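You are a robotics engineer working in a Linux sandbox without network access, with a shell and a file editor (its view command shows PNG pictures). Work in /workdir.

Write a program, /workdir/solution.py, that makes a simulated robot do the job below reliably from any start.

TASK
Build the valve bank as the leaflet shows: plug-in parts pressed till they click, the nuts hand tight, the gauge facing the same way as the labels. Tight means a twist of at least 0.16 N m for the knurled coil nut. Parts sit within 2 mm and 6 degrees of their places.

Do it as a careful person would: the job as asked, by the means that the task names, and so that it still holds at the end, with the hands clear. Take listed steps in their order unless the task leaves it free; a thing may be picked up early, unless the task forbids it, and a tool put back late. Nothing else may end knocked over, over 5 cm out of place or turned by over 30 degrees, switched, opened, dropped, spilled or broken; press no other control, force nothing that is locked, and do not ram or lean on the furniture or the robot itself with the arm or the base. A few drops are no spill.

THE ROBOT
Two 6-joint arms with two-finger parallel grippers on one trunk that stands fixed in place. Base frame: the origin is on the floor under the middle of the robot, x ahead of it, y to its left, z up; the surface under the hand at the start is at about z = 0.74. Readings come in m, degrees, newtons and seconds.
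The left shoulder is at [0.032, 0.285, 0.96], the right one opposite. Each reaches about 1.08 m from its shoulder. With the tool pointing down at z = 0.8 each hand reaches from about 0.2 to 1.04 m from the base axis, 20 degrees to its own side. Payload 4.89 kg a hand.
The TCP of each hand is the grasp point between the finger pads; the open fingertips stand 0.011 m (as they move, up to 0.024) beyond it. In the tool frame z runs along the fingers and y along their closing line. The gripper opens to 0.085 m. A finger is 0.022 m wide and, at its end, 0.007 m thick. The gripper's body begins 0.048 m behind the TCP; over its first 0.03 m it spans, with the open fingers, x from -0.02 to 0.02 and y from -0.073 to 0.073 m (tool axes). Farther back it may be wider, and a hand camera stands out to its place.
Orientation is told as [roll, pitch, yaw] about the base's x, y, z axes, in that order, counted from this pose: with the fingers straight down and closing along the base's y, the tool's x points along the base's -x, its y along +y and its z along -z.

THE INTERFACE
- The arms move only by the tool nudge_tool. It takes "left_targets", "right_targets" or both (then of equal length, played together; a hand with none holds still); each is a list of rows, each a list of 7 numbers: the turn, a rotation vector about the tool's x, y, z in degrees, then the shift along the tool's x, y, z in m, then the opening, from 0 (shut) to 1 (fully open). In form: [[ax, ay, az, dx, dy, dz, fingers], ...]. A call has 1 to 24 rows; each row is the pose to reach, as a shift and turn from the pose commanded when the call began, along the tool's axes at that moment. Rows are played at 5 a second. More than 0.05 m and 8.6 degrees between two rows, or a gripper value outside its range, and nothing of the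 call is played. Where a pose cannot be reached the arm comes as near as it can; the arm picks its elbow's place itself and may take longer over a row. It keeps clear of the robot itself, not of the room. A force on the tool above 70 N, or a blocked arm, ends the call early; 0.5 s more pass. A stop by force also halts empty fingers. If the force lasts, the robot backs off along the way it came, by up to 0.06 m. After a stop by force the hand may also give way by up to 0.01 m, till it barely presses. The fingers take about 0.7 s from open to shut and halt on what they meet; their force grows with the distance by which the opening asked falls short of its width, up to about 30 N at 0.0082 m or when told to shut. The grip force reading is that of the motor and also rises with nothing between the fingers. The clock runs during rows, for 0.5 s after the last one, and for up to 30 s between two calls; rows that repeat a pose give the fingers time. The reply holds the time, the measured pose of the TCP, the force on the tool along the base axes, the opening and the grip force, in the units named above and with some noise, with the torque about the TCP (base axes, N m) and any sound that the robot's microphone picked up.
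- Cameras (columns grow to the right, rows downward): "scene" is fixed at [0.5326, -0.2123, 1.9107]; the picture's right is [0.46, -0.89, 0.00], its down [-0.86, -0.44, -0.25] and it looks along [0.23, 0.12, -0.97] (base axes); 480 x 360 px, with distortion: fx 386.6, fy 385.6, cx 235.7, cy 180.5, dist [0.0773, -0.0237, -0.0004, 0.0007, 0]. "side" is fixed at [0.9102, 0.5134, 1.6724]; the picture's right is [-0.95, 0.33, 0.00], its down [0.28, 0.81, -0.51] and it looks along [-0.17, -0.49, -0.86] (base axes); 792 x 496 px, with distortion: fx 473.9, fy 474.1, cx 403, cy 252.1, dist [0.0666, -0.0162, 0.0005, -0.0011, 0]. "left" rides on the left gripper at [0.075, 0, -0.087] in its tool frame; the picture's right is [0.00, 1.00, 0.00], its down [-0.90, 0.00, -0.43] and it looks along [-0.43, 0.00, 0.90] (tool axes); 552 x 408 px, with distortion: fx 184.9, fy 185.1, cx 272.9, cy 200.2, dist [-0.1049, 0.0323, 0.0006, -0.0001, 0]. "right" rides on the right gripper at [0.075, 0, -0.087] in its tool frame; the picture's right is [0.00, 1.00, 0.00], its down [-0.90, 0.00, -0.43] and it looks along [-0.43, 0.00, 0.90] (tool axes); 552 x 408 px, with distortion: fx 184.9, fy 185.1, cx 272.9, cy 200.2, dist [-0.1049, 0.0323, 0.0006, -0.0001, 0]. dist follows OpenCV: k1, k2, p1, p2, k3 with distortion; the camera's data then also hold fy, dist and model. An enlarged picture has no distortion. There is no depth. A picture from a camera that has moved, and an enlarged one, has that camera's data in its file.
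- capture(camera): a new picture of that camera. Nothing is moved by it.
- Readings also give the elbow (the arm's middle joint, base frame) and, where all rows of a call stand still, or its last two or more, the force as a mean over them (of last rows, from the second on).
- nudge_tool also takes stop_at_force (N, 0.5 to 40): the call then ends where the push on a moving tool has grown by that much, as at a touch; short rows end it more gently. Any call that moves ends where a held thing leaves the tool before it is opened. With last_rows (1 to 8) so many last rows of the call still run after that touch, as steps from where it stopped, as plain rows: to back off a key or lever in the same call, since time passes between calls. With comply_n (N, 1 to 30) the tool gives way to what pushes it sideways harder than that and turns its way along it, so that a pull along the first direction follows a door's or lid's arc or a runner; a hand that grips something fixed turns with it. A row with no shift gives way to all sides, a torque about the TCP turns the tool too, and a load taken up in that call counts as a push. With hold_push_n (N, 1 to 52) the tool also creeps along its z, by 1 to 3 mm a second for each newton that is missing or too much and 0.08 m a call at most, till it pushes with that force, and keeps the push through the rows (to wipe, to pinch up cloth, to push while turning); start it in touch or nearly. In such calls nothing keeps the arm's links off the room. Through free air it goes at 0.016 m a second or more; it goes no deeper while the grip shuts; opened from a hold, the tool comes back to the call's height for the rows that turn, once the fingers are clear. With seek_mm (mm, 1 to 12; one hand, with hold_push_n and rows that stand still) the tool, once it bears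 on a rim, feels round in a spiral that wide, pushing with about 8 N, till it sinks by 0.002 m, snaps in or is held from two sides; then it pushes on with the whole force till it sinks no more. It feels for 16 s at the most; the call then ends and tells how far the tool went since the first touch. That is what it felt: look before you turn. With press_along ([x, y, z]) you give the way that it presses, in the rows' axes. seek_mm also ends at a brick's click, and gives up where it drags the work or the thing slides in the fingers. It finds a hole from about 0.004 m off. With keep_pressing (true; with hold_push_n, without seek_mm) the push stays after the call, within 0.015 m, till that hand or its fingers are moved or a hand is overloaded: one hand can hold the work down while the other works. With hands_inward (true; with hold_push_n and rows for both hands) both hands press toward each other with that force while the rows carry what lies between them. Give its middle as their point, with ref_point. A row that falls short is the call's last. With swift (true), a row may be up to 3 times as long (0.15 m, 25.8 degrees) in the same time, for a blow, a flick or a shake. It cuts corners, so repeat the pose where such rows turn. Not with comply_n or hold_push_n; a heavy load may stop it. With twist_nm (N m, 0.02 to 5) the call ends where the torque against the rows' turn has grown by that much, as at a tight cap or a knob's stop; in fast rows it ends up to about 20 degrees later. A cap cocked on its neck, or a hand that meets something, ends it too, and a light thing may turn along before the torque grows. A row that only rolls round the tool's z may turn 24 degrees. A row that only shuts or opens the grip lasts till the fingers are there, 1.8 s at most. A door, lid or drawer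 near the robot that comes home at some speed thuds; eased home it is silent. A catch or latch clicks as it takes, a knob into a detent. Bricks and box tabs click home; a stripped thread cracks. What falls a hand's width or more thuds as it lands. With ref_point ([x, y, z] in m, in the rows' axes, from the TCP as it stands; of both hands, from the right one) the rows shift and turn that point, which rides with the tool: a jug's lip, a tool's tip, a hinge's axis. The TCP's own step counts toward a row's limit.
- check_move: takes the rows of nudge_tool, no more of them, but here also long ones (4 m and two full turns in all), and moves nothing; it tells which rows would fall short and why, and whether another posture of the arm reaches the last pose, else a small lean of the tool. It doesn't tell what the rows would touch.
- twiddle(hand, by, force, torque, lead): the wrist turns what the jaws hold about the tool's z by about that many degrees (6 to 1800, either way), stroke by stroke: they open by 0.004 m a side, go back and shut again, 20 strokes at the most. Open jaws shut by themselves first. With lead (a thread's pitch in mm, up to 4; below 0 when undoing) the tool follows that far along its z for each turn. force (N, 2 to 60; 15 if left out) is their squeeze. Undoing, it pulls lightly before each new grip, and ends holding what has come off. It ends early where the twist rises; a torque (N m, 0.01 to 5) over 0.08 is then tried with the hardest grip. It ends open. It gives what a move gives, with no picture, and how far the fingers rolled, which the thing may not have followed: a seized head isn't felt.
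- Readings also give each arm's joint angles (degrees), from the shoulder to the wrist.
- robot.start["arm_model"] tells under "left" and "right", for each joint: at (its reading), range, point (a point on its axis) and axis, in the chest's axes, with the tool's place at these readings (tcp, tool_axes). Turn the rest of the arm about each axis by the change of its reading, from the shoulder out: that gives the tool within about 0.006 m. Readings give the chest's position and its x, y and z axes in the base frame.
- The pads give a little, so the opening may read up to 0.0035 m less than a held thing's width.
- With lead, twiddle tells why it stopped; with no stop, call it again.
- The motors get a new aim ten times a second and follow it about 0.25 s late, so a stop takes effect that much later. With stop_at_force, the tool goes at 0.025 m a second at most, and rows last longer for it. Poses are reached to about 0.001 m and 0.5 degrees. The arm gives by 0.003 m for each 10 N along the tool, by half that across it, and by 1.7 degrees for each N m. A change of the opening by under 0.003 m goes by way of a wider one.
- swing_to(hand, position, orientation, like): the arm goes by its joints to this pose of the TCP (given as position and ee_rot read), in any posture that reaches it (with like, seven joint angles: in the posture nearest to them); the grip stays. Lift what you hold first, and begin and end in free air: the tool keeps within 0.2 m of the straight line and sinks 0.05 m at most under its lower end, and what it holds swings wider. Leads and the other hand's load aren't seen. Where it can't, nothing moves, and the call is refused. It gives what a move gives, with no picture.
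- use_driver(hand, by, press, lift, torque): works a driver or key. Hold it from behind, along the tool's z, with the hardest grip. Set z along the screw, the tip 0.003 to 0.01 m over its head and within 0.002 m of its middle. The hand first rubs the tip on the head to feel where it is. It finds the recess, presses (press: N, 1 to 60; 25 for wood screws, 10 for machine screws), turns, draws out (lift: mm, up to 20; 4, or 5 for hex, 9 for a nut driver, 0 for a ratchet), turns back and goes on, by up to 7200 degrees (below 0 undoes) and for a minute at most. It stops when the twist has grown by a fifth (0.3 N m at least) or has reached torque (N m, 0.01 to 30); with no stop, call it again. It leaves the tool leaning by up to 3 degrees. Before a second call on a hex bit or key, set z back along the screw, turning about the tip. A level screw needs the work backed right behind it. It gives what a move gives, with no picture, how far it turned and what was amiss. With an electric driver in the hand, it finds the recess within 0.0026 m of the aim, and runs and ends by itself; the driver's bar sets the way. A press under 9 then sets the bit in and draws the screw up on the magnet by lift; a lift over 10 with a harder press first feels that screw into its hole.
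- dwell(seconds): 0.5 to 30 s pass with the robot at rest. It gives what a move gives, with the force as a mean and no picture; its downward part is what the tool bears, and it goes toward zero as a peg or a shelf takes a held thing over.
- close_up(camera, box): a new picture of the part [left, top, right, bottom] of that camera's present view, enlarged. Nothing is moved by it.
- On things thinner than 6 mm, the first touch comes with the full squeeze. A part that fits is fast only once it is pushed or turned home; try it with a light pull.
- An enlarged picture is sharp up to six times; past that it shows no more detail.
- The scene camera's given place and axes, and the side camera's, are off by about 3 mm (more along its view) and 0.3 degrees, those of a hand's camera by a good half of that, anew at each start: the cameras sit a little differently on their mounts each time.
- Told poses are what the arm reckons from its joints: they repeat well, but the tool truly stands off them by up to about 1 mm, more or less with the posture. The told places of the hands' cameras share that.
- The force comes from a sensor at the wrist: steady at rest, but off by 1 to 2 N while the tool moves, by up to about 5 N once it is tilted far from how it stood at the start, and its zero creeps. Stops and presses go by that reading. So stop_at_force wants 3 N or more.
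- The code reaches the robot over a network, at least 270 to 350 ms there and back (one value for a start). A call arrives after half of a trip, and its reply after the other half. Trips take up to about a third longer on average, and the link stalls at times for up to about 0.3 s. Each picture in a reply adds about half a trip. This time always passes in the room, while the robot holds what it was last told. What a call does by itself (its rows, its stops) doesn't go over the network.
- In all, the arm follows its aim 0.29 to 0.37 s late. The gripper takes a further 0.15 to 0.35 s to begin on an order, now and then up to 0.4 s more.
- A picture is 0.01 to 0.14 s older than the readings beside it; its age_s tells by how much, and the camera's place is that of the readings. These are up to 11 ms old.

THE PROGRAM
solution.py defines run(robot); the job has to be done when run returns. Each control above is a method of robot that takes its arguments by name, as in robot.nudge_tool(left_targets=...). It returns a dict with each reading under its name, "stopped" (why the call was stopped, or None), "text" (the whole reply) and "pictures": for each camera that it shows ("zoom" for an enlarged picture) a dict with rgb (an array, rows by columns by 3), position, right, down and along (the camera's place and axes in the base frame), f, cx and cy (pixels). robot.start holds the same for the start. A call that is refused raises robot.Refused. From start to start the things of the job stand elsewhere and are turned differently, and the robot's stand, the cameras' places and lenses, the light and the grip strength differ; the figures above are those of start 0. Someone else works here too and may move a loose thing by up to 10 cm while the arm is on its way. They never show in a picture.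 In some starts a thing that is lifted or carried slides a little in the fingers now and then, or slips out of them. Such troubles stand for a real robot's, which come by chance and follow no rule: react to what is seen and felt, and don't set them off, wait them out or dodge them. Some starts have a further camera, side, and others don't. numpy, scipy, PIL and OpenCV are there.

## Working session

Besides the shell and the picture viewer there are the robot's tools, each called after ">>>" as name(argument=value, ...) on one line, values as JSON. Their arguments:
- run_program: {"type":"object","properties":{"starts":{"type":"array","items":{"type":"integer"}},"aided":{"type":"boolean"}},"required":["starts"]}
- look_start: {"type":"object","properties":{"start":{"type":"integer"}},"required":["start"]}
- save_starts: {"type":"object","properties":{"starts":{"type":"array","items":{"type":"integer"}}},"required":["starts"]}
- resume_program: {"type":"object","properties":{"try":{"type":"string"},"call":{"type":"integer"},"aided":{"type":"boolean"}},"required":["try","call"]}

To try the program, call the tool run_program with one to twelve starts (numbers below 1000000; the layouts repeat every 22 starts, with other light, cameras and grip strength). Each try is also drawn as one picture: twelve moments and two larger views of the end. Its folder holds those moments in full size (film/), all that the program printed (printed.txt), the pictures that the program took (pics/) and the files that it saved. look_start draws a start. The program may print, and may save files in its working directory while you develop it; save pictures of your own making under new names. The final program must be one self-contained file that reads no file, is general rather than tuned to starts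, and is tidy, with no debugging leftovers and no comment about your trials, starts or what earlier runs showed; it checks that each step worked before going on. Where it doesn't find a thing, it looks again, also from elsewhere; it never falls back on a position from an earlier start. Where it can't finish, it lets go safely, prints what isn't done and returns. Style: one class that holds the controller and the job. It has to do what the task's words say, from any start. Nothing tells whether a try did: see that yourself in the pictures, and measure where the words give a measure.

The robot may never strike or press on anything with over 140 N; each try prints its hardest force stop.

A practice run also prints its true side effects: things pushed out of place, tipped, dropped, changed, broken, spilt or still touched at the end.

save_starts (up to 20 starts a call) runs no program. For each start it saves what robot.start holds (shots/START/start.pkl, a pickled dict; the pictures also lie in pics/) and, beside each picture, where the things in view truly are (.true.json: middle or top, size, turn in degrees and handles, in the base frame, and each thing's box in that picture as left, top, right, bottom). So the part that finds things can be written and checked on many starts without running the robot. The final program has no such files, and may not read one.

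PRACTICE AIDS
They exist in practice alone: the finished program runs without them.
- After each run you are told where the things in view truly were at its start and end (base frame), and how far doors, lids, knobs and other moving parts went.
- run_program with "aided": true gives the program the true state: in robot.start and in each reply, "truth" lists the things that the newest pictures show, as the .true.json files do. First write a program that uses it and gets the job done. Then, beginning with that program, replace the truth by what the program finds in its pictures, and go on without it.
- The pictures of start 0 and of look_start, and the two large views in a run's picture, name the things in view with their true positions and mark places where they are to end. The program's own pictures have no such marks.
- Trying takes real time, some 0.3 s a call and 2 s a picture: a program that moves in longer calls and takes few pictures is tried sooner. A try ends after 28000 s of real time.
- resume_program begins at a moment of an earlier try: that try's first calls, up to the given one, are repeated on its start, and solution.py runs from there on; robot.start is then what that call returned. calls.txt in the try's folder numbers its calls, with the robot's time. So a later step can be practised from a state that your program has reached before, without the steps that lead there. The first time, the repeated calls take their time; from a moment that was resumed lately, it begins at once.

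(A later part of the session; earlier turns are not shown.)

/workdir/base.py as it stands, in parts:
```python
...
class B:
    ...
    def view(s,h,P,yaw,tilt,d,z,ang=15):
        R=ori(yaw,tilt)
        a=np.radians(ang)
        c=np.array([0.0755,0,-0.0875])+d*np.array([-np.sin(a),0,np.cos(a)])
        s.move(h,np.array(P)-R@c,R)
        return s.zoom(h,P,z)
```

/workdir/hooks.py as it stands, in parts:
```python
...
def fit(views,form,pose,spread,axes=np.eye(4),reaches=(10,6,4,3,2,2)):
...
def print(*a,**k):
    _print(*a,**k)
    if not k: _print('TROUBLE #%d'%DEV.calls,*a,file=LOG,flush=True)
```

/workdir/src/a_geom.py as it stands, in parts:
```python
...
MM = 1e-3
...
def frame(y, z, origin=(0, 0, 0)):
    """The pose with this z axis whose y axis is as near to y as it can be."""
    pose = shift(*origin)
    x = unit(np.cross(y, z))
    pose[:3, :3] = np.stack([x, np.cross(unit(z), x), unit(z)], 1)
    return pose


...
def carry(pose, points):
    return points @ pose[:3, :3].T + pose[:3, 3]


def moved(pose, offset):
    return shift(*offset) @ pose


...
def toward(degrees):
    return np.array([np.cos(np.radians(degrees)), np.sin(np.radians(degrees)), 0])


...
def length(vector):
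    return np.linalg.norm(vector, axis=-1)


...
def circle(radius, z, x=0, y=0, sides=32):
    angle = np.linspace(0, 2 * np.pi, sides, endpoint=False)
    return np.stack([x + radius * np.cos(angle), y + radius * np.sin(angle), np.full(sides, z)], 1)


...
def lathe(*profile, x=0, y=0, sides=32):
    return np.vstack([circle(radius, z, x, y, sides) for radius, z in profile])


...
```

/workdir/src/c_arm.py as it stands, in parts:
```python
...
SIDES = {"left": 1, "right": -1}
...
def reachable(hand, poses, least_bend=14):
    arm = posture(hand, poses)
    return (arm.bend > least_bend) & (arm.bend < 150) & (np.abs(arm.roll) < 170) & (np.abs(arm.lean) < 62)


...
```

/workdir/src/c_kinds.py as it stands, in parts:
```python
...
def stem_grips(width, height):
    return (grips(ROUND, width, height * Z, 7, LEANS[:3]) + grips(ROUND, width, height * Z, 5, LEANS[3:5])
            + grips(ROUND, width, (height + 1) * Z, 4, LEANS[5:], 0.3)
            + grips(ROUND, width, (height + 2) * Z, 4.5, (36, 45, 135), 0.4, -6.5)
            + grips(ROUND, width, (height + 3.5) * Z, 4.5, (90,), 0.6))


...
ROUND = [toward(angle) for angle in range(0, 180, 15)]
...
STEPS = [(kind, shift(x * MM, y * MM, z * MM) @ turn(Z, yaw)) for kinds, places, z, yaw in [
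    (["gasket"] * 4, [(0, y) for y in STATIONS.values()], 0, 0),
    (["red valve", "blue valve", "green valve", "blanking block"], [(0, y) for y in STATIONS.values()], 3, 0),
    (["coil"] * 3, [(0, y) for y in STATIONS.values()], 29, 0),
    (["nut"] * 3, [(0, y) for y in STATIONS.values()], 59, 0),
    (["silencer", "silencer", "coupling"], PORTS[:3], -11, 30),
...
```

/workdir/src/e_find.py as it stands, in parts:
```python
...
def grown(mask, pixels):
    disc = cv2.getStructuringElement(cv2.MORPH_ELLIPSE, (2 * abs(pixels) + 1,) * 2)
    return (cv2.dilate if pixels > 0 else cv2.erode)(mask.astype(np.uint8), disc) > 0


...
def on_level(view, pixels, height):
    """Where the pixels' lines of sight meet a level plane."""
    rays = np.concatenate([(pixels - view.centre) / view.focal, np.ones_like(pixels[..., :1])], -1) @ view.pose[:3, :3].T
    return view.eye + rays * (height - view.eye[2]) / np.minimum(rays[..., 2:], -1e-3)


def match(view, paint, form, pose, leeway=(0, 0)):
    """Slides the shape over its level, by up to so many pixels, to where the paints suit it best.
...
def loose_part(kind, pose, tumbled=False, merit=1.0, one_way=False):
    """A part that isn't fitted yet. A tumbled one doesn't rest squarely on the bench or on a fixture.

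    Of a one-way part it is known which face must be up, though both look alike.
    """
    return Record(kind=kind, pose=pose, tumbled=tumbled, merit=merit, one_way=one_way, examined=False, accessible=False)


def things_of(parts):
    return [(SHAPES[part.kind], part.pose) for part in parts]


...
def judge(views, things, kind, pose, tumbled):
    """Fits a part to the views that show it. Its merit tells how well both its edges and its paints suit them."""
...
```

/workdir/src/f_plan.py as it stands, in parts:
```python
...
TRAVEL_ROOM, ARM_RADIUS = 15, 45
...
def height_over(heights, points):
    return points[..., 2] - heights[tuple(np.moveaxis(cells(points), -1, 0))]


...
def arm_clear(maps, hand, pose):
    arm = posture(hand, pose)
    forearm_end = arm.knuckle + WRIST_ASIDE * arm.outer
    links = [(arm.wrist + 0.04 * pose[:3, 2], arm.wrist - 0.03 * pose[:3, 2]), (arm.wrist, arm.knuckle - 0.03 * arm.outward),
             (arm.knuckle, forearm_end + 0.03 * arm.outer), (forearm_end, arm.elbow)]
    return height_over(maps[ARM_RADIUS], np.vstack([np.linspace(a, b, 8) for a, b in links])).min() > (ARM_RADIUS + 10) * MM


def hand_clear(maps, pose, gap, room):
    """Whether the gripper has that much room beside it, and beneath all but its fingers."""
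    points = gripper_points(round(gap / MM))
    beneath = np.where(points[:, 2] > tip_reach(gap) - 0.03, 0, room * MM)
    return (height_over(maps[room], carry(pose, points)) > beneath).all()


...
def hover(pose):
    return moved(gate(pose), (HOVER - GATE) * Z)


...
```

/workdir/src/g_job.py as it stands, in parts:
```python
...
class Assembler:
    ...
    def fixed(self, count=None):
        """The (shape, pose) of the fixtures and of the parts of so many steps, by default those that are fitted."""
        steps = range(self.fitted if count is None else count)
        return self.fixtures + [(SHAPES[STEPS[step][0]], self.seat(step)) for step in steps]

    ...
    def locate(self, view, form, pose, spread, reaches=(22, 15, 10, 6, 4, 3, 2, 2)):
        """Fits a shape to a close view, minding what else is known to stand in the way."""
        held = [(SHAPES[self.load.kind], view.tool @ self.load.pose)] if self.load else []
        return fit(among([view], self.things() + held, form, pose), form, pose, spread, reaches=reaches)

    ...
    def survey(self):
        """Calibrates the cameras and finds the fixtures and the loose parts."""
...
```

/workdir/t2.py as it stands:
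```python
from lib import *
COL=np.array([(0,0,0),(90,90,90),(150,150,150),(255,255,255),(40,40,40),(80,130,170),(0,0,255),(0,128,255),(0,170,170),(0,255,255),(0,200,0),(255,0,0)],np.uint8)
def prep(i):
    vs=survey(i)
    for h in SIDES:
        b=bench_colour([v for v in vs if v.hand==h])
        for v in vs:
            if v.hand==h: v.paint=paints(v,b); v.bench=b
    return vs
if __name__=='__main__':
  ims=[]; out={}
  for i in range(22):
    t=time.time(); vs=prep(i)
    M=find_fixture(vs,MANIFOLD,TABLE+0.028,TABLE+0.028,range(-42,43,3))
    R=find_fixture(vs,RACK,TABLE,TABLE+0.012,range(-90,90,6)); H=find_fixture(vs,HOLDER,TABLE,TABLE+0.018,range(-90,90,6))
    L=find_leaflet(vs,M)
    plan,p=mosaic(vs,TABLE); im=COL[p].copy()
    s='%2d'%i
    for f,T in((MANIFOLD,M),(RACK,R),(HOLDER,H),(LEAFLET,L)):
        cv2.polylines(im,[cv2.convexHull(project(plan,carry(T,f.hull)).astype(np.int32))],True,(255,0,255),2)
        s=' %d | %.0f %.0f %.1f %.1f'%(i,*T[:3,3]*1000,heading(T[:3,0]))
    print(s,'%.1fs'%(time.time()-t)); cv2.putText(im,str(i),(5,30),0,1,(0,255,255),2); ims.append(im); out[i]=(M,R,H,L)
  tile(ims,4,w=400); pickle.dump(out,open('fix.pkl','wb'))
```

```bash
cd /workdir && awk 'length>120{print FILENAME":"FNR": "length}' src/*.py | wc -l; cat src/a_geom.py src/c_arm.py src/d_view.py
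```

```text
21
"""Builds the valve bank of the leaflet: gaskets, valves, blanking block, coils, nuts, silencers, coupling, gauge.

Lengths are in metres and angles in degrees, except that shapes are drawn in millimetres. A pose is a 4 x 4 matrix.
"""
import re
from collections import Counter
from contextlib import suppress
from functools import lru_cache, partial
from itertools import product
from types import SimpleNamespace as Record

import cv2
import numpy as np
from scipy.spatial import ConvexHull
from scipy.spatial.transform import Rotation

MM = 1e-3
X, Y, Z = np.eye(3)


# ---------------------------------------------------------------- poses

def shift(x=0.0, y=0.0, z=0.0):
    pose = np.eye(4)
    pose[:3, 3] = x, y, z
    return pose


def turn(axis, degrees=1):
    pose = np.eye(4)
    pose[:3, :3] = Rotation.from_rotvec(np.asarray(axis, float) * degrees, degrees=True).as_matrix()
    return pose


def frame(y, z, origin=(0, 0, 0)):
    """The pose with this z axis whose y axis is as near to y as it can be."""
    pose = shift(*origin)
    x = unit(np.cross(y, z))
    pose[:3, :3] = np.stack([x, np.cross(unit(z), x), unit(z)], 1)
    return pose


def inverse(pose):
    back = np.eye(4)
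    back[:3, :3] = pose[:3, :3].T
    back[:3, 3] = -pose[:3, :3].T @ pose[:3, 3]
    return back


def carry(pose, points):
    return points @ pose[:3, :3].T + pose[:3, 3]


def moved(pose, offset):
    return shift(*offset) @ pose


def turned(pose, rotation, about=None):
    """The pose turned by a rotation vector in base axes about a point, by default its own origin."""
    about = pose[:3, 3] if about is None else about
    return shift(*about) @ turn(rotation) @ shift(*-about) @ pose


def rotation_between(a, b):
    """The rotation vector in base axes that turns pose a like pose b."""
    return Rotation.from_matrix(b[:3, :3] @ a[:3, :3].T).as_rotvec(degrees=True)


def blend(a, b, share):
    return moved(turned(a, rotation_between(a, b) * share), (b - a)[:3, 3] * share)


def heading(vector):
    return np.degrees(np.arctan2(vector[..., 1], vector[..., 0]))


def toward(degrees):
    return np.array([np.cos(np.radians(degrees)), np.sin(np.radians(degrees)), 0])


def wrap(degrees, period=360):
    return (degrees + period / 2) % period - period / 2


def length(vector):
    return np.linalg.norm(vector, axis=-1)


def unit(vector):
    return np.asarray(vector) / (length(vector)[..., None] + 1e-12)


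def angle_of(cosine):
    return np.degrees(np.arccos(np.clip(cosine, -1, 1)))


# ---------------------------------------------------------------- shapes

def circle(radius, z, x=0, y=0, sides=32):
    angle = np.linspace(0, 2 * np.pi, sides, endpoint=False)
    return np.stack([x + radius * np.cos(angle), y + radius * np.sin(angle), np.full(sides, z)], 1)


def rectangle(half_x, half_y, z, x=0, y=0, radius=0):
    angles = np.radians([0, 30, 60, 90] if radius else [0])
    return np.array([(x + sx * (half_x - radius) + radius * np.cos(angle + k * np.pi / 2),
                      y + sy * (half_y - radius) + radius * np.sin(angle + k * np.pi / 2), z)
                     for k, (sx, sy) in enumerate([(1, 1), (-1, 1), (-1, -1), (1, -1)]) for angle in angles])


def lathe(*profile, x=0, y=0, sides=32):
    return np.vstack([circle(radius, z, x, y, sides) for radius, z in profile])


def slab(half_x, half_y, low, high, radius=0, bevel=0):
    levels = [(bevel, low), (0, low + bevel), (0, high - bevel), (bevel, high)]
    return np.vstack([rectangle(half_x - cut, half_y - cut, z, radius=max(radius - cut, 0)) for cut, z in levels])


def box(xs, ys, zs):
    return np.array(list(product(xs, ys, zs)), float)


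def along_x(corners, z):
    """Lays a solid that was drawn along z along x, at the height z."""
    return corners[:, [2, 0, 1]] + [0, 0, z]


def edge_samples(corners, hull):
    """Ends, face normals and sharpness of each edge of a convex solid."""
    normals = hull.equations[:, :3]
    return [(*corners[np.intersect1d(hull.simplices[face], hull.simplices[other])], normals[face], normals[other],
             normals[face] @ normals[other] < 0.3)
            for face, others in enumerate(hull.neighbors) for other in others[others > face]
            if normals[face] @ normals[other] < 0.9999]


def skin_samples(corners, hull, spacing):
    """Evenly spread points on a convex solid, each followed by the normal there."""
    samples = []
    for face, plane in zip(corners[hull.simplices], hull.equations):
        steps = int(length(face - np.roll(face, 1, 0)).max() / spacing * 1.5) + 1
        shares = np.array([(a, b, steps - a - b) for a in range(steps + 1) for b in range(steps + 1 - a)]) / steps
        samples.append(np.hstack([shares @ face, np.tile(plane[:3], (len(shares), 1))]))
    samples = np.vstack(samples)
    return samples[np.unique(np.round(samples[:, :3] / spacing), axis=0, return_index=True)[1]]


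def shape(*solids, marks=(), bores=(), spacing=1.0):
    """A rigid thing made of (colour, corners) convex solids, with samples of its edges and skin.

    marks are flat outlines that show on it, bores the places of its holes along z.
    """
    made = Record(colours=[colour for colour, _ in solids], bores=np.reshape(bores, (-1, 2)) * MM, corners=[], planes=[])
    edges, skin = [], []
    for number, (_, corners) in enumerate(solids):
        hull = ConvexHull(corners)
        made.corners.append(corners[hull.vertices] * MM)
        made.planes.append(np.unique(hull.equations.round(5), axis=0) * [1, 1, 1, MM])
        edges += edge_samples(corners, hull)
        skin.append(np.pad(skin_samples(corners, hull, 2.5 * spacing), ((0, 0), (0, 1)), constant_values=number))
    for outline in marks:
        normal = unit(np.cross(outline[1] - outline[0], outline[2] - outline[1]))
        edges += [(a, b, normal, normal, True) for a, b in zip(outline, np.roll(outline, -1, 0))]
    samples = []
    for a, b, first, second, sharp in edges:
        count = int(np.ceil(length(b - a) / spacing))
        samples += [(*(a + (b - a) * (k + 0.5) / count) * MM, *unit(b - a), *first, *second, sharp,
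                     length(b - a) / count / spacing) for k in range(count)]
    samples, skin = np.array(samples), np.vstack(skin)
    made.points, made.tangents, made.first, made.second = np.split(samples[:, :12], 4, axis=1)
    made.sharp, made.weights = samples[:, 12] > 0, samples[:, 13]
    skin = skin[depth_in(made, skin[:, :3] * MM + skin[:, 3:6] * 0.2 * MM) < 0]
    made.skin, made.normals, made.solid = skin[:, :3] * MM, skin[:, 3:6], skin[:, 6].astype(int)
    made.hull = np.vstack(made.corners)
    made.middle = (made.hull.min(0) + made.hull.max(0)) / 2
    made.radius = length(made.hull - made.middle).max()
    return made


def depth_in(form, points):
    """How deep the points lie inside the shape; below zero outside."""
    return -np.min([(points @ planes[:, :3].T + planes[:, 3]).max(-1) for planes in form.planes], 0)


def hides(form, points, eye, margin):
    """Which points lie behind the shape, grown by the margin, as seen from the eye, all in the shape's frame."""
    hidden = np.zeros(len(points), bool)
    for planes in form.planes:
        if (planes[:, :3] @ eye + planes[:, 3]).max() < 0.01:
            continue
        depth = points @ planes[:, :3].T + planes[:, 3] - margin
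        rate = (eye - points) @ planes[:, :3].T
        crossing = -depth / np.where(np.abs(rate) < 1e-12, 1e-12, rate)
        enters = np.where(rate < 0, crossing, 0).max(1)
        leaves = np.where(rate >= 0, crossing, 1).min(1)
        hidden |= np.maximum(enters, 0) < np.minimum(leaves, 1)
    return hidden


# ---------------------------------------------------------------- the arms and grippers

SIDES = {"left": 1, "right": -1}
DOWN = np.diag([-1.0, 1, -1, 1])
CAMERA = shift(0.0751, 0, -0.0874) @ turn(Y, -25.52) @ turn(Z, 90)
FULL_GAP = 0.0853
SHOULDER = np.array([0.06, 0.42, 0.96])
UPPER_ARM, FOREARM, WRIST_ASIDE, WRIST_AHEAD, WRIST_TO_TCP = 0.425, 0.392, 0.134, 0.1, 0.242


def tip_reach(gap):
    """How far the fingertips stand beyond the TCP at this opening."""
    return np.sqrt(0.0575 ** 2 - (0.037 - (FULL_GAP - gap) / 2) ** 2) - 0.0332


def pad_solids(gap):
    inner, tip = gap / 2 / MM, tip_reach(gap) / MM
    outline = [(11, tip - 37.4)] + [(5.9 + 5.1 * np.cos(a), tip - 5.1 + 5.1 * np.sin(a)) for a in np.linspace(0, np.pi / 2, 5)]
    return [("dark", np.array([(way * x, side * y, z) for y in (inner, inner + 6.55) for way in (-1, 1) for x, z in outline]))
            for side in (-1, 1)]


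@lru_cache(maxsize=None)
def gripper(gap_mm):
    """The gripper with its camera, in the tool frame."""
    inner, tip = gap_mm / 2, tip_reach(gap_mm * MM) / MM
    elbow_y, elbow_z = np.interp(gap_mm, (0, 34, 85), (55, 61, 66)), np.interp(gap_mm, (0, 34, 85), (-66, -74, -90))
    finger = [(11, [(inner, tip), (inner + 7, tip), (inner, tip - 38), (inner + 7, tip - 38)]),
              (8, [(inner + 7, tip - 5), (inner + 12.5, tip - 8), (inner + 7, tip - 40), (inner + 13.5, tip - 40)]),
              (13.5, [(inner + 7, tip - 38), (inner + 28, tip - 46), (inner + 32, tip - 52), (inner + 7, tip - 54),
                      (elbow_y + 7, elbow_z + 3), (elbow_y + 5, elbow_z - 7), (30, -90)]),
              (19.5, [(inner + 1, tip - 41), (inner + 12, tip - 39), (inner + 14, tip - 47), (7, -80), (19, -86)])]
    solids = [np.array([(x, side * y, z) for x in (-half, half) for y, z in outline])
              for half, outline in finger for side in (-1, 1)]
    solids += [np.vstack([box((-16, 16), (-21, 21), (-48,)), box((-20, 20), (-42, 42), (-78, -98))]),
               lathe((38, -96), (40, -200), sides=12), box((-58, -30), (-19, 19), (-82, -126)),
               np.array([(x, y, z) for y in (-22, 22) for x, z in ((65, -92), (87, -82), (100, -108), (77, -120))]),
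               box((36, 70), (-8, 8), (-102, -129))]
    return shape(*[("dark", corners) for corners in solids], spacing=2.8)


def posture(hand, poses):
    """How the arm stands for each of the tool poses, with its elbow up."""
    side = SIDES[hand]
    shoulder = SHOULDER * [1, side, 1]
    axis = poses[..., :3, 2]
    wrist = poses[..., :3, 3] - WRIST_TO_TCP * axis
    away = wrist - shoulder
    swing = np.radians(heading(away)) + side * np.arcsin(np.minimum(WRIST_ASIDE / length(away[..., :2]), 1))
    ahead = np.stack([np.cos(swing), np.sin(swing), np.zeros_like(swing)], -1)
    aside = np.cross(Z, ahead)
    outward = unit(np.cross(axis, aside))
    reach = wrist - WRIST_AHEAD * outward - shoulder
    span = np.hypot((reach * ahead).sum(-1), reach[..., 2])
    bend = angle_of((span ** 2 - UPPER_ARM ** 2 - FOREARM ** 2) / (2 * UPPER_ARM * FOREARM))
    rise = np.arctan2(reach[..., 2], (reach * ahead).sum(-1)) + np.radians(bend) * FOREARM / (UPPER_ARM + FOREARM)
    elbow = shoulder + UPPER_ARM * (np.cos(rise)[..., None] * ahead + np.sin(rise)[..., None] * Z)
    roll = np.degrees(np.arctan2((poses[..., :3, 1] * outward).sum(-1), -(poses[..., :3, 0] * outward).sum(-1)))
    return Record(bend=bend, roll=roll, lean=90 - angle_of((axis * aside).sum(-1)), wrist=wrist, outward=outward,
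                  knuckle=shoulder + reach, outer=side * aside, elbow=elbow, ahead=ahead)


def reachable(hand, poses, least_bend=14):
    arm = posture(hand, poses)
    return (arm.bend > least_bend) & (arm.bend < 150) & (np.abs(arm.roll) < 170) & (np.abs(arm.lean) < 62)


def with_roll(hand, pose, roll):
    """The pose rolled about the tool's axis till the arm's last joint stands at this angle."""
    return pose @ turn(Z, roll - posture(hand, pose).roll)


# ---------------------------------------------------------------- pictures

def camera_pose(picture):
    return frame(picture["down"], picture["along"], picture["position"])


def make_view(picture, pose):
    """An enlarged picture, which has no distortion, taken from the pose."""
    rgb = np.asarray(picture["rgb"])
    tone = cv2.GaussianBlur(np.log(rgb.astype(np.float32) + 40), (0, 0), 0.8)
    brightness = tone.mean(2, keepdims=True)
    return Record(pose=pose, eye=pose[:3, 3], rgb=rgb, size=np.array(rgb.shape[1::-1]), blockers=[],
                  focal=np.array([picture["f"], picture.get("fy", picture["f"])]),
                  centre=np.array([picture["cx"], picture["cy"]]), tone=0.8 * brightness + 2.2 * (tone - brightness))


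def project(view, points):
    local = (points - view.pose[:3, 3]) @ view.pose[:3, :3]
    return local[..., :2] / np.maximum(local[..., 2:], MM) * view.focal + view.centre


def in_picture(view, pixels, border=0):
    return ((pixels >= border) & (pixels < view.size - 1 - border)).all(-1)


def unblocked(view, points, margin=1.2 * MM):
    clear = np.ones(len(points), bool)
    for form, pose in view.blockers:
        back = inverse(pose)
        clear &= ~hides(form, carry(back, points), carry(back, view.eye), margin)
    return clear


def model_edges(view, form, pose):
    """The shape's outlines and sharp edges as they would show: points, pixels, normals in the picture, weights."""
    eye = carry(inverse(pose), view.eye)
    sight = eye - form.points
    first, second = (form.first * sight).sum(1) > 0, (form.second * sight).sum(1) > 0
    index = np.flatnonzero((first != second) | (first & form.sharp))
    index = index[in_picture(view, project(view, carry(pose, form.points[index])), 4)]
    index = index[~hides(form, form.points[index], eye, -0.15 * MM)]
    index = index[unblocked(view, carry(pose, form.points[index]))]
    points = carry(pose, form.points[index])
    pixels = project(view, points)
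    along = project(view, points + form.tangents[index] @ pose[:3, :3].T * 1e-4) - pixels
    across_sight = length(np.cross(form.tangents[index], unit(sight[index])))
    return points, pixels, unit(along[:, ::-1] * [1, -1]), form.weights[index] * across_sight


def picture_edges(view, pixels, normals, reach):
    """How far along each normal the picture's nearest clear edge lies, and how much it counts (0 to 1)."""
    steps = np.arange(-int(reach) - 3, int(reach) + 4)
    line = pixels[:, None] + steps[:, None] * normals[:, None]
    side = normals[:, None, ::-1] * [1, -1]
    profile = sum(cv2.remap(view.tone, (line + k * side).astype(np.float32), None, cv2.INTER_LINEAR,
                            borderMode=cv2.BORDER_REPLICATE) for k in (-1.5, 0, 1.5)) / 3
    slope = length(profile[:, 2:] - profile[:, :-2]) / 2
    a, b, c = slope[:, :-2], slope[:, 1:-1], slope[:, 2:]
    merit = np.where((b >= a) & (b > c), b * np.exp(-0.5 * (steps[2:-2] / reach) ** 2), 0)
    best = merit.argmax(1)
    a, b, c, merit = (values[np.arange(len(best)), best] for values in (a, b, c, merit))
    offset = steps[2:-2][best] + np.clip(0.5 * (a - c) / np.minimum(a - 2 * b + c, -1e-6), -0.5, 0.5)
    return offset, np.clip((np.where(merit > 0, b, 0) - 0.02) / 0.05, 0, 1)


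def best_of(fits):
    """Of (pose, merit) pairs, the one with the highest merit."""
    return max(fits, key=lambda found: found[1])


def fit(views, form, pose, spread, axes=np.eye(4), reaches=(10, 6, 4, 3, 2, 2)):
    """Moves the pose till the shape's edges lie on those of the pictures.

    spread is how far it may be off along and about the given axes (mm and degrees). Returns the pose and the share
    of its edges that were found.
    """
    freedom = np.kron(np.eye(2), axes[:3, :3].T) * np.array(spread, float)[:, None]
    total, share = np.zeros(6), 0.0
    for reach in reaches:
        pivot = carry(pose, form.middle)
        rates, offsets, strengths, weights = [], [], [], []
        for view in views:
            points, pixels, normals, weight = model_edges(view, form, pose)
            if len(points):
                motion = freedom[:, None, :3] * MM + np.cross(np.radians(freedom[:, None, 3:]), points - pivot)
                rates.append(((project(view, points + motion * 1e-3) - pixels) * normals).sum(-1).T * 1e3)
                offset, strength = picture_edges(view, pixels, normals, reach)
                offsets.append(offset), strengths.append(strength), weights.append(weight)
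        if not rates:
            return pose, 0.0
        rates, offsets, strengths, weights = map(np.concatenate, (rates, offsets, strengths, weights))
        step = np.zeros(6)
        for _ in range(6):
            trust = weights * strengths / (1 + ((offsets - rates @ step) / (reach / 3)) ** 2) / (2 * reach)
            step = np.linalg.solve(rates.T @ (rates * trust[:, None]) + np.eye(6), rates.T @ (trust * offsets) - total)
        total += step
        change = step @ freedom
        pose = moved(turned(pose, change[3:], pivot), change[:3] * MM)
        share = (weights * np.sqrt(strengths) * (np.abs(offsets - rates @ step) < 1.5)).sum() / weights.sum()
    return pose, share
```

```bash
cd /workdir && export OMP_NUM_THREADS=1 OPENBLAS_NUM_THREADS=1 && time python3 t6.py 2>&1 | cut -c1-260
```

```text
gasket 288 -0.5; red valve 438 -0.5; blanking block 228 -0.5; coil 360 -0.4; nut 1008 -0.4; silencer 552 0.9; coupling 552 1.1; gauge 336 0.6; 
0 [ 851. -170.] 19 6s red:L36>36 blu:R12>12 gre:R28>28 bla:R20>20 coi:L12>12 coi:L20>20 coi:L0>0 R0>0 sil:R12>12 gau:R36>58 
1 [ 900. -120.] 21 7s gas:R6>6 gas:R6>6 red:L28>28s blu:L28>28 gre:L36>36 bla:R12>12 coi:L20>20 coi:R6>6 coi:L0>0 R6>6 nut:L28>28 nut:L0>0 R12>12 nut:L36>36 R6>6 cou:R28>28 gau:R36>58 
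2 [ 901. -120.] 19 5s gas:R6>6 gas:R6>6 red:R12>12 blu:L28>28 gre:L36>36 coi:L20>20 coi:R12>12 coi:R12>12 nut:R20>20 nut:R28>28 nut:L12>12 R6>6 cou:R12>12 gau:R36>58 
3 [ 901. -120.] 21 6s gas:R6>6 gas:R6>6 red:R28>28s blu:R28>28 gre:L36>36 coi:R12>12 coi:R20>20 coi:L0>0 R6>6 nut:R12>12 nut:R12>12 nut:L12>12 R6>6 sil:R1>0 sil:R36>36 cou:R12>12 gau:R45>20 L39>39 
4 [ 850. -171.] 19 4s blu:R12>12 gre:L36>36 coi:L12>12 coi:R20>20 coi:R20>20 nut:R20>20 nut:R12>12 sil:R6>6 gau:R0>0 L36>58 
5 [ 850. -121.] 20 5s red:L6>6 blu:L12>12 gre:L28>28 coi:R6>6 coi:L12>12 coi:L20>20 nut:R12>12 nut:L6>6 R0>0 cou:R6>6 gau:R12>12 L36>58 
6 [ 900. -121.] 21 6s gas:R6>6 gas:R6>6 red:R12>12 blu:L28>28 gre:R20>20s bla:R28>28 coi:R12>12 coi:R6>6 coi:L0>0 R6>6 nut:R20>20 nut:R20>20 nut:L0>0 R6>6 cou:R28>28 gau:R45>45 L36>58 
7 [ 851. -172.] 18 4s red:L12>12 blu:L28>28 gre:R6>6 bla:R12>12 coi:R28>28 sil:R28>28 cou:R6>6 gau:R36>58 
8 [ 850. -120.] 18 4s blu:L36>36s gre:L28>28 coi:R6>6 nut:L12>12 nut:L20>20 nut:R20>20 cou:R6>6 gau:L36>55 
9 [ 850. -121.] 19 5s red:R20>20 blu:R6>6 gre:R6>6 bla:R12>12 coi:L12>12 coi:L12>12 coi:L20>20 nut:R6>6 nut:L20>20 nut:R28>28 sil:R12>12 gau:R12>12 L36>58 
10 [ 850. -220.] 19 4s red:L20>20s blu:L36>36 gre:R12>12 coi:R6>6 nut:R12>12 sil:R12>12 sil:R12>12 cou:R6>6 gau:R0>0 R36>58 
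11 [ 901. -120.] 20 6s gas:R6>6 gas:R6>6 red:L20>20 blu:R12>12 gre:R36>36 coi:L20>20 coi:R6>6 coi:R6>6 nut:L28>28 nut:L0>0 R12>12 nut:L12>12 R6>6 cou:R12>12 gau:R36>58 
12 [ 849. -170.] 18 4s red:L28>28 blu:L28>28 gre:L36>36 coi:R12>12 coi:R12>12 sil:R45>45 gau:R36>58 
13 [ 850. -170.] 18 4s red:L12>12 blu:R12>12 gre:R12>12 coi:L12>12 coi:L20>20 coi:R12>12 nut:R12>12 sil:R6>6 gau:R36>55 
14 [ 849. -171.] 20 5s blu:R20>20 gre:L36>36 nut:L20>20 nut:L28>28 R0>0 cou:R20>20 gau:R0>0 L36>58 
15 [ 851. -171.] 19 4s red:L12>12 blu:R36>36 gre:R12>12 coi:R20>20 coi:R11>0 nut:L20>20 gau:R12>12 L36>58 
16 [ 850. -170.] 19 5s red:L12>12 blu:L28>28 gre:R36>36 bla:R36>36 nut:R6>6 nut:L45>45 cou:R6>6 gau:R12>12 L36>58 
17 [ 851. -170.] 18 4s red:R20>20 blu:L28>28 gre:L28>28s coi:R6>6 coi:L20>20 gau:R36>58 
18 [ 851. -220.] 20 5s blu:L45>45 gre:L0>0 R12>12 bla:R28>28 coi:R12>12 gau:R12>12 L36>58 
19 [ 901. -170.] 18 4s gas:R6>6 red:L36>36 blu:L45>45 gre:R28>28s coi:L20>20 coi:R6>6 nut:R20>20 nut:R6>6 nut:R6>6 cou:R6>6 gau:R36>58 
20 [ 850. -121.] 19 5s red:L6>6 blu:R36>36 gre:R12>12 coi:R6>6 coi:R12>12 nut:R6>6 nut:L28>28 cou:R6>6 gau:R12>12 L36>58 
21 [ 850. -170.] 19 5s red:L20>20s blu:R12>12 gre:R20>20s bla:R12>12 coi:L12>12 coi:L28>28 nut:R20>20 sil:R45>45 gau:R12>12 L36>58 
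real	1m1.321s
user	1m53.244s
sys	0m0.490s
```

```bash
cd /workdir && awk 'length>120{print FILENAME":"FNR": "$0}' src/*.py; python3 -m pyflakes --version 2>&1 | head -1
```

```text
src/a_geom.py:154:     made = Record(colours=[colour for colour, _ in solids], bores=np.reshape(bores, (-1, 2)) * MM, corners=[], planes=[])
src/b_shapes.py:48:     "coupling": shape(STEM, ("brass", lathe((9.3, 11), (9.3, 19.7), sides=6)), ("metal", lathe((7.15, 19.7), (7.15, 32))),
src/c_arm.py:20:     outline = [(11, tip - 37.4)] + [(5.9 + 5.1 * np.cos(a), tip - 5.1 + 5.1 * np.sin(a)) for a in np.linspace(0, np.pi / 2, 5)]
src/c_arm.py:21:     return [("dark", np.array([(way * x, side * y, z) for y in (inner, inner + 6.55) for way in (-1, 1) for x, z in outline]))
src/c_kinds.py:41:     """The fingers reach a little past a gasket's underside or, where it lies on something, go down till they brush that."""
src/c_kinds.py:43:     for closing, width, point, cost in [(Y, 32, 0 * X, 0), (X, 54, 0 * X, 0.4), (Y, 32, 15 * X, 0.6), (Y, 32, -15 * X, 0.6),
src/c_kinds.py:125:         ["orange"], [STANDS, LIES], 60, 11, (43, 0), stem_grips(14.9, 27), [(ROUND, 14.9, 28 * Z), ([Z], 43, 21.5 * Z)]),
src/e_find.py:53:     rays = np.concatenate([(pixels - view.centre) / view.focal, np.ones_like(pixels[..., :1])], -1) @ view.pose[:3, :3].T
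src/e_find.py:76:     layers += [(window == number, weights[number] * ((drawn == number) - 0.6 * (grown(drawn == number, rim + 1) & outside)))
src/e_find.py:214:     spread, reaches = ((3, 3, 3, 10, 10, 10), (12, 10, 8, 6, 4, 3, 2)) if tumbled else ((3, 3, 0, 0, 0, 8), (8, 6, 4, 3, 2))
src/e_find.py:274:                 slid, merit = match(view, view.loose, form, pose, [0.014 * view.focal[0] / length(point - view.eye)] * 2)
src/e_find.py:341:             found += at_rest + [judge(views, things, kind, part.pose, part.tumbled) for part in hints if part.kind == kind]
src/f_plan.py:52:     links = [(arm.wrist + 0.04 * pose[:3, 2], arm.wrist - 0.03 * pose[:3, 2]), (arm.wrist, arm.knuckle - 0.03 * arm.outward),
src/f_plan.py:54:     return height_over(maps[ARM_RADIUS], np.vstack([np.linspace(a, b, 8) for a, b in links])).min() > (ARM_RADIUS + 10) * MM
src/f_plan.py:84:     """Of several lists of tool poses, the one that a hand can best take: that hand, the poses and the fingers' slack."""
src/f_plan.py:135:             height_over(maps[room], carry(pose, points)).min() > beneath and arm_clear(maps, hand, pose) for pose in poses)
src/f_plan.py:191:              for down, period, cost, tumbled in rests for number, place in enumerate(places) for yaw in range(0, period, 20)]
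src/f_plan.py:335:     poses = [frame(toward(yaw), -Z, touch) @ lean for touch in sorted(touches) for yaw in range(0, 360, 15) for lean in leaning]
src/f_plan.py:336:     return [pose for pose in poses if hand_clear(maps, pose, 4 * MM, 1) and any(reachable(hand, hover(pose)) for hand in SIDES)]
src/g_job.py:465:             seen, share = self.locate(view, form, moved(pose, height * Z), (0.6, 0.6, 0.8, 0.5, 0.5, 2), (5, 4, 3, 2, 2))
src/g_job.py:575:                 things = self.fixed(step) + things_of(other for other in self.loose if other.kind in dict(STEPS[step + 1:]))
python3.13: No module named pyflakes
```

```bash
cd /workdir && export OMP_NUM_THREADS=1 OPENBLAS_NUM_THREADS=1 && time timeout 560 python3 t4.py 2>&1 | cut -c1-200 | tail -30
```

```text
0 18 20s 
1 18 22s 
3 18 61s  [gauge 0.85 e1 up0.4]
2 18 65s 
5 18 23s 
4 18 27s 
6 18 23s 
7 18 20s 
8 18 28s 
9 18 44s 
10 18 30s 
11 18 31s 
12 18 17s 
14 18 38s 
13 18 43s 
16 18 35s 
15 18 70s  [coil 0.60T e5 up1.0]
17 18 45s 
18 18 28s 
19 18 33s 
21 18 37s  [silencer 0.95 e0 up0.0]
20 18 99s 
real	7m22.470s
user	12m53.853s
sys	0m2.687s
```

```bash
cd /workdir && python3 - <<'E'
def sub(f,a,b):
    f='src/'+f; s=open(f).read(); assert s.count(a)==1,(f,a,s.count(a)); open(f,'w').write(s.replace(a,b))
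sub('a_geom.py','''    made = Record(colours=[colour for colour, _ in solids], bores=np.reshape(bores, (-1, 2)) * MM, corners=[], planes=[])
''','''    made = Record(colours=[colour for colour, _ in solids], corners=[], planes=[],
                  bores=np.reshape(bores, (-1, 2)) * MM)
''')
sub('b_shapes.py','''("brass", lathe((9.3, 11), (9.3, 19.7), sides=6)), ("metal", lathe((7.15, 19.7), (7.15, 32))),
                      ("red", lathe((7, 32), (7, 35.7))), marks=[circle(3.1, 35.7)]),''','''("brass", lathe((9.3, 11), (9.3, 19.7), sides=6)),
                      ("metal", lathe((7.15, 19.7), (7.15, 32))), ("red", lathe((7, 32), (7, 35.7))),
                      marks=[circle(3.1, 35.7)]),''')
sub('c_arm.py','''    outline = [(11, tip - 37.4)] + [(5.9 + 5.1 * np.cos(a), tip - 5.1 + 5.1 * np.sin(a)) for a in np.linspace(0, np.pi / 2, 5)]
    return [("dark", np.array([(way * x, side * y, z) for y in (inner, inner + 6.55) for way in (-1, 1) for x, z in outline]))
            for side in (-1, 1)]
''','''    corner = [(5.9 + 5.1 * np.cos(angle), tip - 5.1 + 5.1 * np.sin(angle)) for angle in np.linspace(0, np.pi / 2, 5)]
    outline = [(way * x, z) for way in (-1, 1) for x, z in [(11, tip - 37.4), *corner]]
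    return [("dark", np.array([(x, side * y, z) for y in (inner, inner + 6.55) for x, z in outline]))
            for side in (-1, 1)]
''')
sub('c_kinds.py','''    """The fingers reach a little past a gasket's underside or, where it lies on something, go down till they brush that."""
    made = []
    for closing, width, point, cost in [(Y, 32, 0 * X, 0), (X, 54, 0 * X, 0.4), (Y, 32, 15 * X, 0.6), (Y, 32, -15 * X, 0.6),
                                        (X, 54, 9 * Y, 0.8), (X, 54, -9 * Y, 0.8)]:
''','''    """The fingers reach a little past a gasket's underside, or go down till they brush what it lies on."""
    made = []
    for closing, width, point, cost in [(Y, 32, 0 * X, 0), (X, 54, 0 * X, 0.4), (Y, 32, 15 * X, 0.6),
                                        (Y, 32, -15 * X, 0.6), (X, 54, 9 * Y, 0.8), (X, 54, -9 * Y, 0.8)]:
''')
sub('c_kinds.py','''stem_grips(14.9, 27), [(ROUND, 14.9, 28 * Z), ([Z], 43, 21.5 * Z)]),''','''stem_grips(14.9, 27),
        [(ROUND, 14.9, 28 * Z), ([Z], 43, 21.5 * Z)]),''')
sub('e_find.py','''    rays = np.concatenate([(pixels - view.centre) / view.focal, np.ones_like(pixels[..., :1])], -1) @ view.pose[:3, :3].T
''','''    rays = ((pixels - view.centre) / view.focal) @ view.pose[:3, :2].T + view.pose[:3, 2]
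''')
sub('e_find.py','''    layers += [(window == number, weights[number] * ((drawn == number) - 0.6 * (grown(drawn == number, rim + 1) & outside)))
               for number in numbers]
''','''    for number in numbers:
        halo = grown(drawn == number, rim + 1) & outside
        layers.append((window == number, weights[number] * ((drawn == number) - 0.6 * halo)))
''')
sub('e_find.py','''    spread, reaches = ((3, 3, 3, 10, 10, 10), (12, 10, 8, 6, 4, 3, 2)) if tumbled else ((3, 3, 0, 0, 0, 8), (8, 6, 4, 3, 2))
    pose, share = fit(views, form, pose, spread, reaches=reaches)
''','''    spread = (3, 3, 3, 10, 10, 10) if tumbled else (3, 3, 0, 0, 0, 8)
    pose, share = fit(views, form, pose, spread, reaches=(12, 10) * tumbled + (8, 6, 4, 3, 2))
''')
sub('e_find.py','''                slid, merit = match(view, view.loose, form, pose, [0.014 * view.focal[0] / length(point - view.eye)] * 2)
''','''                leeway = [0.014 * view.focal[0] / length(point - view.eye)] * 2
                slid, merit = match(view, view.loose, form, pose, leeway)
''')
sub('e_find.py','''            found += at_rest + [judge(views, things, kind, part.pose, part.tumbled) for part in hints if part.kind == kind]
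''','''            found += at_rest
            found += [judge(views, things, kind, part.pose, part.tumbled) for part in hints if part.kind == kind]
''')
sub('f_plan.py','''    links = [(arm.wrist + 0.04 * pose[:3, 2], arm.wrist - 0.03 * pose[:3, 2]), (arm.wrist, arm.knuckle - 0.03 * arm.outward),
             (arm.knuckle, forearm_end + 0.03 * arm.outer), (forearm_end, arm.elbow)]
    return height_over(maps[ARM_RADIUS], np.vstack([np.linspace(a, b, 8) for a, b in links])).min() > (ARM_RADIUS + 10) * MM
''','''    links = [(arm.wrist + 0.04 * pose[:3, 2], arm.wrist - 0.03 * pose[:3, 2]),
             (arm.wrist, arm.knuckle - 0.03 * arm.outward), (arm.knuckle, forearm_end + 0.03 * arm.outer),
             (forearm_end, arm.elbow)]
    points = np.vstack([np.linspace(a, b, 8) for a, b in links])
    return height_over(maps[ARM_RADIUS], points).min() > (ARM_RADIUS + 10) * MM
''')
sub('f_plan.py','''"""Of several lists of tool poses, the one that a hand can best take: that hand, the poses and the fingers' slack."""''','''"""Of several lists of tool poses, the one that a hand can best take: that hand, the poses, the fingers' slack."""''')
sub('f_plan.py','''            height_over(maps[room], carry(pose, points)).min() > beneath and arm_clear(maps, hand, pose) for pose in poses)
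''','''            height_over(maps[room], carry(pose, points)).min() > beneath and arm_clear(maps, hand, pose)
            for pose in poses)
''')
sub('f_plan.py','''             for down, period, cost, tumbled in rests for number, place in enumerate(places) for yaw in range(0, period, 20)]
''','''             for down, period, cost, tumbled in rests for number, place in enumerate(places)
             for yaw in range(0, period, 20)]
''')
sub('f_plan.py','''    poses = [frame(toward(yaw), -Z, touch) @ lean for touch in sorted(touches) for yaw in range(0, 360, 15) for lean in leaning]
    return [pose for pose in poses if hand_clear(maps, pose, 4 * MM, 1) and any(reachable(hand, hover(pose)) for hand in SIDES)]
''','''    poses = [frame(toward(yaw), -Z, touch) @ lean
             for touch, yaw, lean in product(sorted(touches), range(0, 360, 15), leaning)]
    return [pose for pose in poses
            if hand_clear(maps, pose, 4 * MM, 1) and any(reachable(hand, hover(pose)) for hand in SIDES)]
''')
sub('g_job.py','''            seen, share = self.locate(view, form, moved(pose, height * Z), (0.6, 0.6, 0.8, 0.5, 0.5, 2), (5, 4, 3, 2, 2))
''','''            start = moved(pose, height * Z)
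            seen, share = self.locate(view, form, start, (0.6, 0.6, 0.8, 0.5, 0.5, 2), (5, 4, 3, 2, 2))
''')
sub('g_job.py','''                things = self.fixed(step) + things_of(other for other in self.loose if other.kind in dict(STEPS[step + 1:]))
''','''                later = dict(STEPS[step + 1:])
                things = self.fixed(step) + things_of(other for other in self.loose if other.kind in later)
''')
E
awk 'length>120{print FILENAME":"FNR": "$0}' src/*.py; grep -n "tumbled" src/e_find.py | head -20; ./mk.sh hooks.py && python3 -c "
from lib import *
print(type(loose_part('nut',np.eye(4)).tumbled))
v=survey(0)[0]; print(on_level(v,np.array([10.,20]),0.74), on_level(v,np.array([[10.,20],[5,5]]),0.74).shape)"; cat ev.sh
```

```text
191:def loose_part(kind, pose, tumbled=False, merit=1.0, one_way=False):
192:    """A part that isn't fitted yet. A tumbled one doesn't rest squarely on the bench or on a fixture.
196:    return Record(kind=kind, pose=pose, tumbled=tumbled, merit=merit, one_way=one_way, examined=False, accessible=False)
211:def judge(views, things, kind, pose, tumbled):
215:    spread = (3, 3, 3, 10, 10, 10) if tumbled else (3, 3, 0, 0, 0, 8)
216:    pose, share = fit(views, form, pose, spread, reaches=(12, 10) * tumbled + (8, 6, 4, 3, 2))
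218:    doubt = np.interp(len(views), (2, 4), (0.62, 0.88)) if tumbled else 1
219:    return loose_part(kind, pose, tumbled, share ** 1.5 * max(suits, 0) ** 0.5 * doubt)
262:def tumbled_guesses(views, kind):
302:    form, depth = SHAPES[part.kind], (3 if part.tumbled else 1.4) * MM
344:            found += [judge(views, things, kind, part.pose, part.tumbled) for part in hints if part.kind == kind]
347:                guesses += tumbled_guesses(views, kind)
349:        for part in sorted(found, key=lambda part: -part.merit - 0.03 * part.pose[2, 2] * (not part.tumbled)):
<class 'bool'>
[ 0.58 -0.12  0.74] (2, 3)
#!/bin/sh
# ev.sh run : events after drops
for r in "$@"; do echo "== $r"; grep -v '^ ' runs/$r/log.txt | awk '/^STEP/{on=0} /^(CHAOS|TROUBLE|ROOM)/{on=1} on' | grep -v '^WITHDRAW\|^HEIGHT\|slipped out of the fingers' | sed "s/ low: \[.*\] missing \[\]//; s/ low: .* missing/ missing/; s/  */ /g; s/\[ /[/g; s/ after//; s/\.0\([], ]\)/\1/g; s/'//g; s/\] -> .*\] \(seat\|stop\)/] \1/; s/ views / v /" | cut -c1-210; done
```

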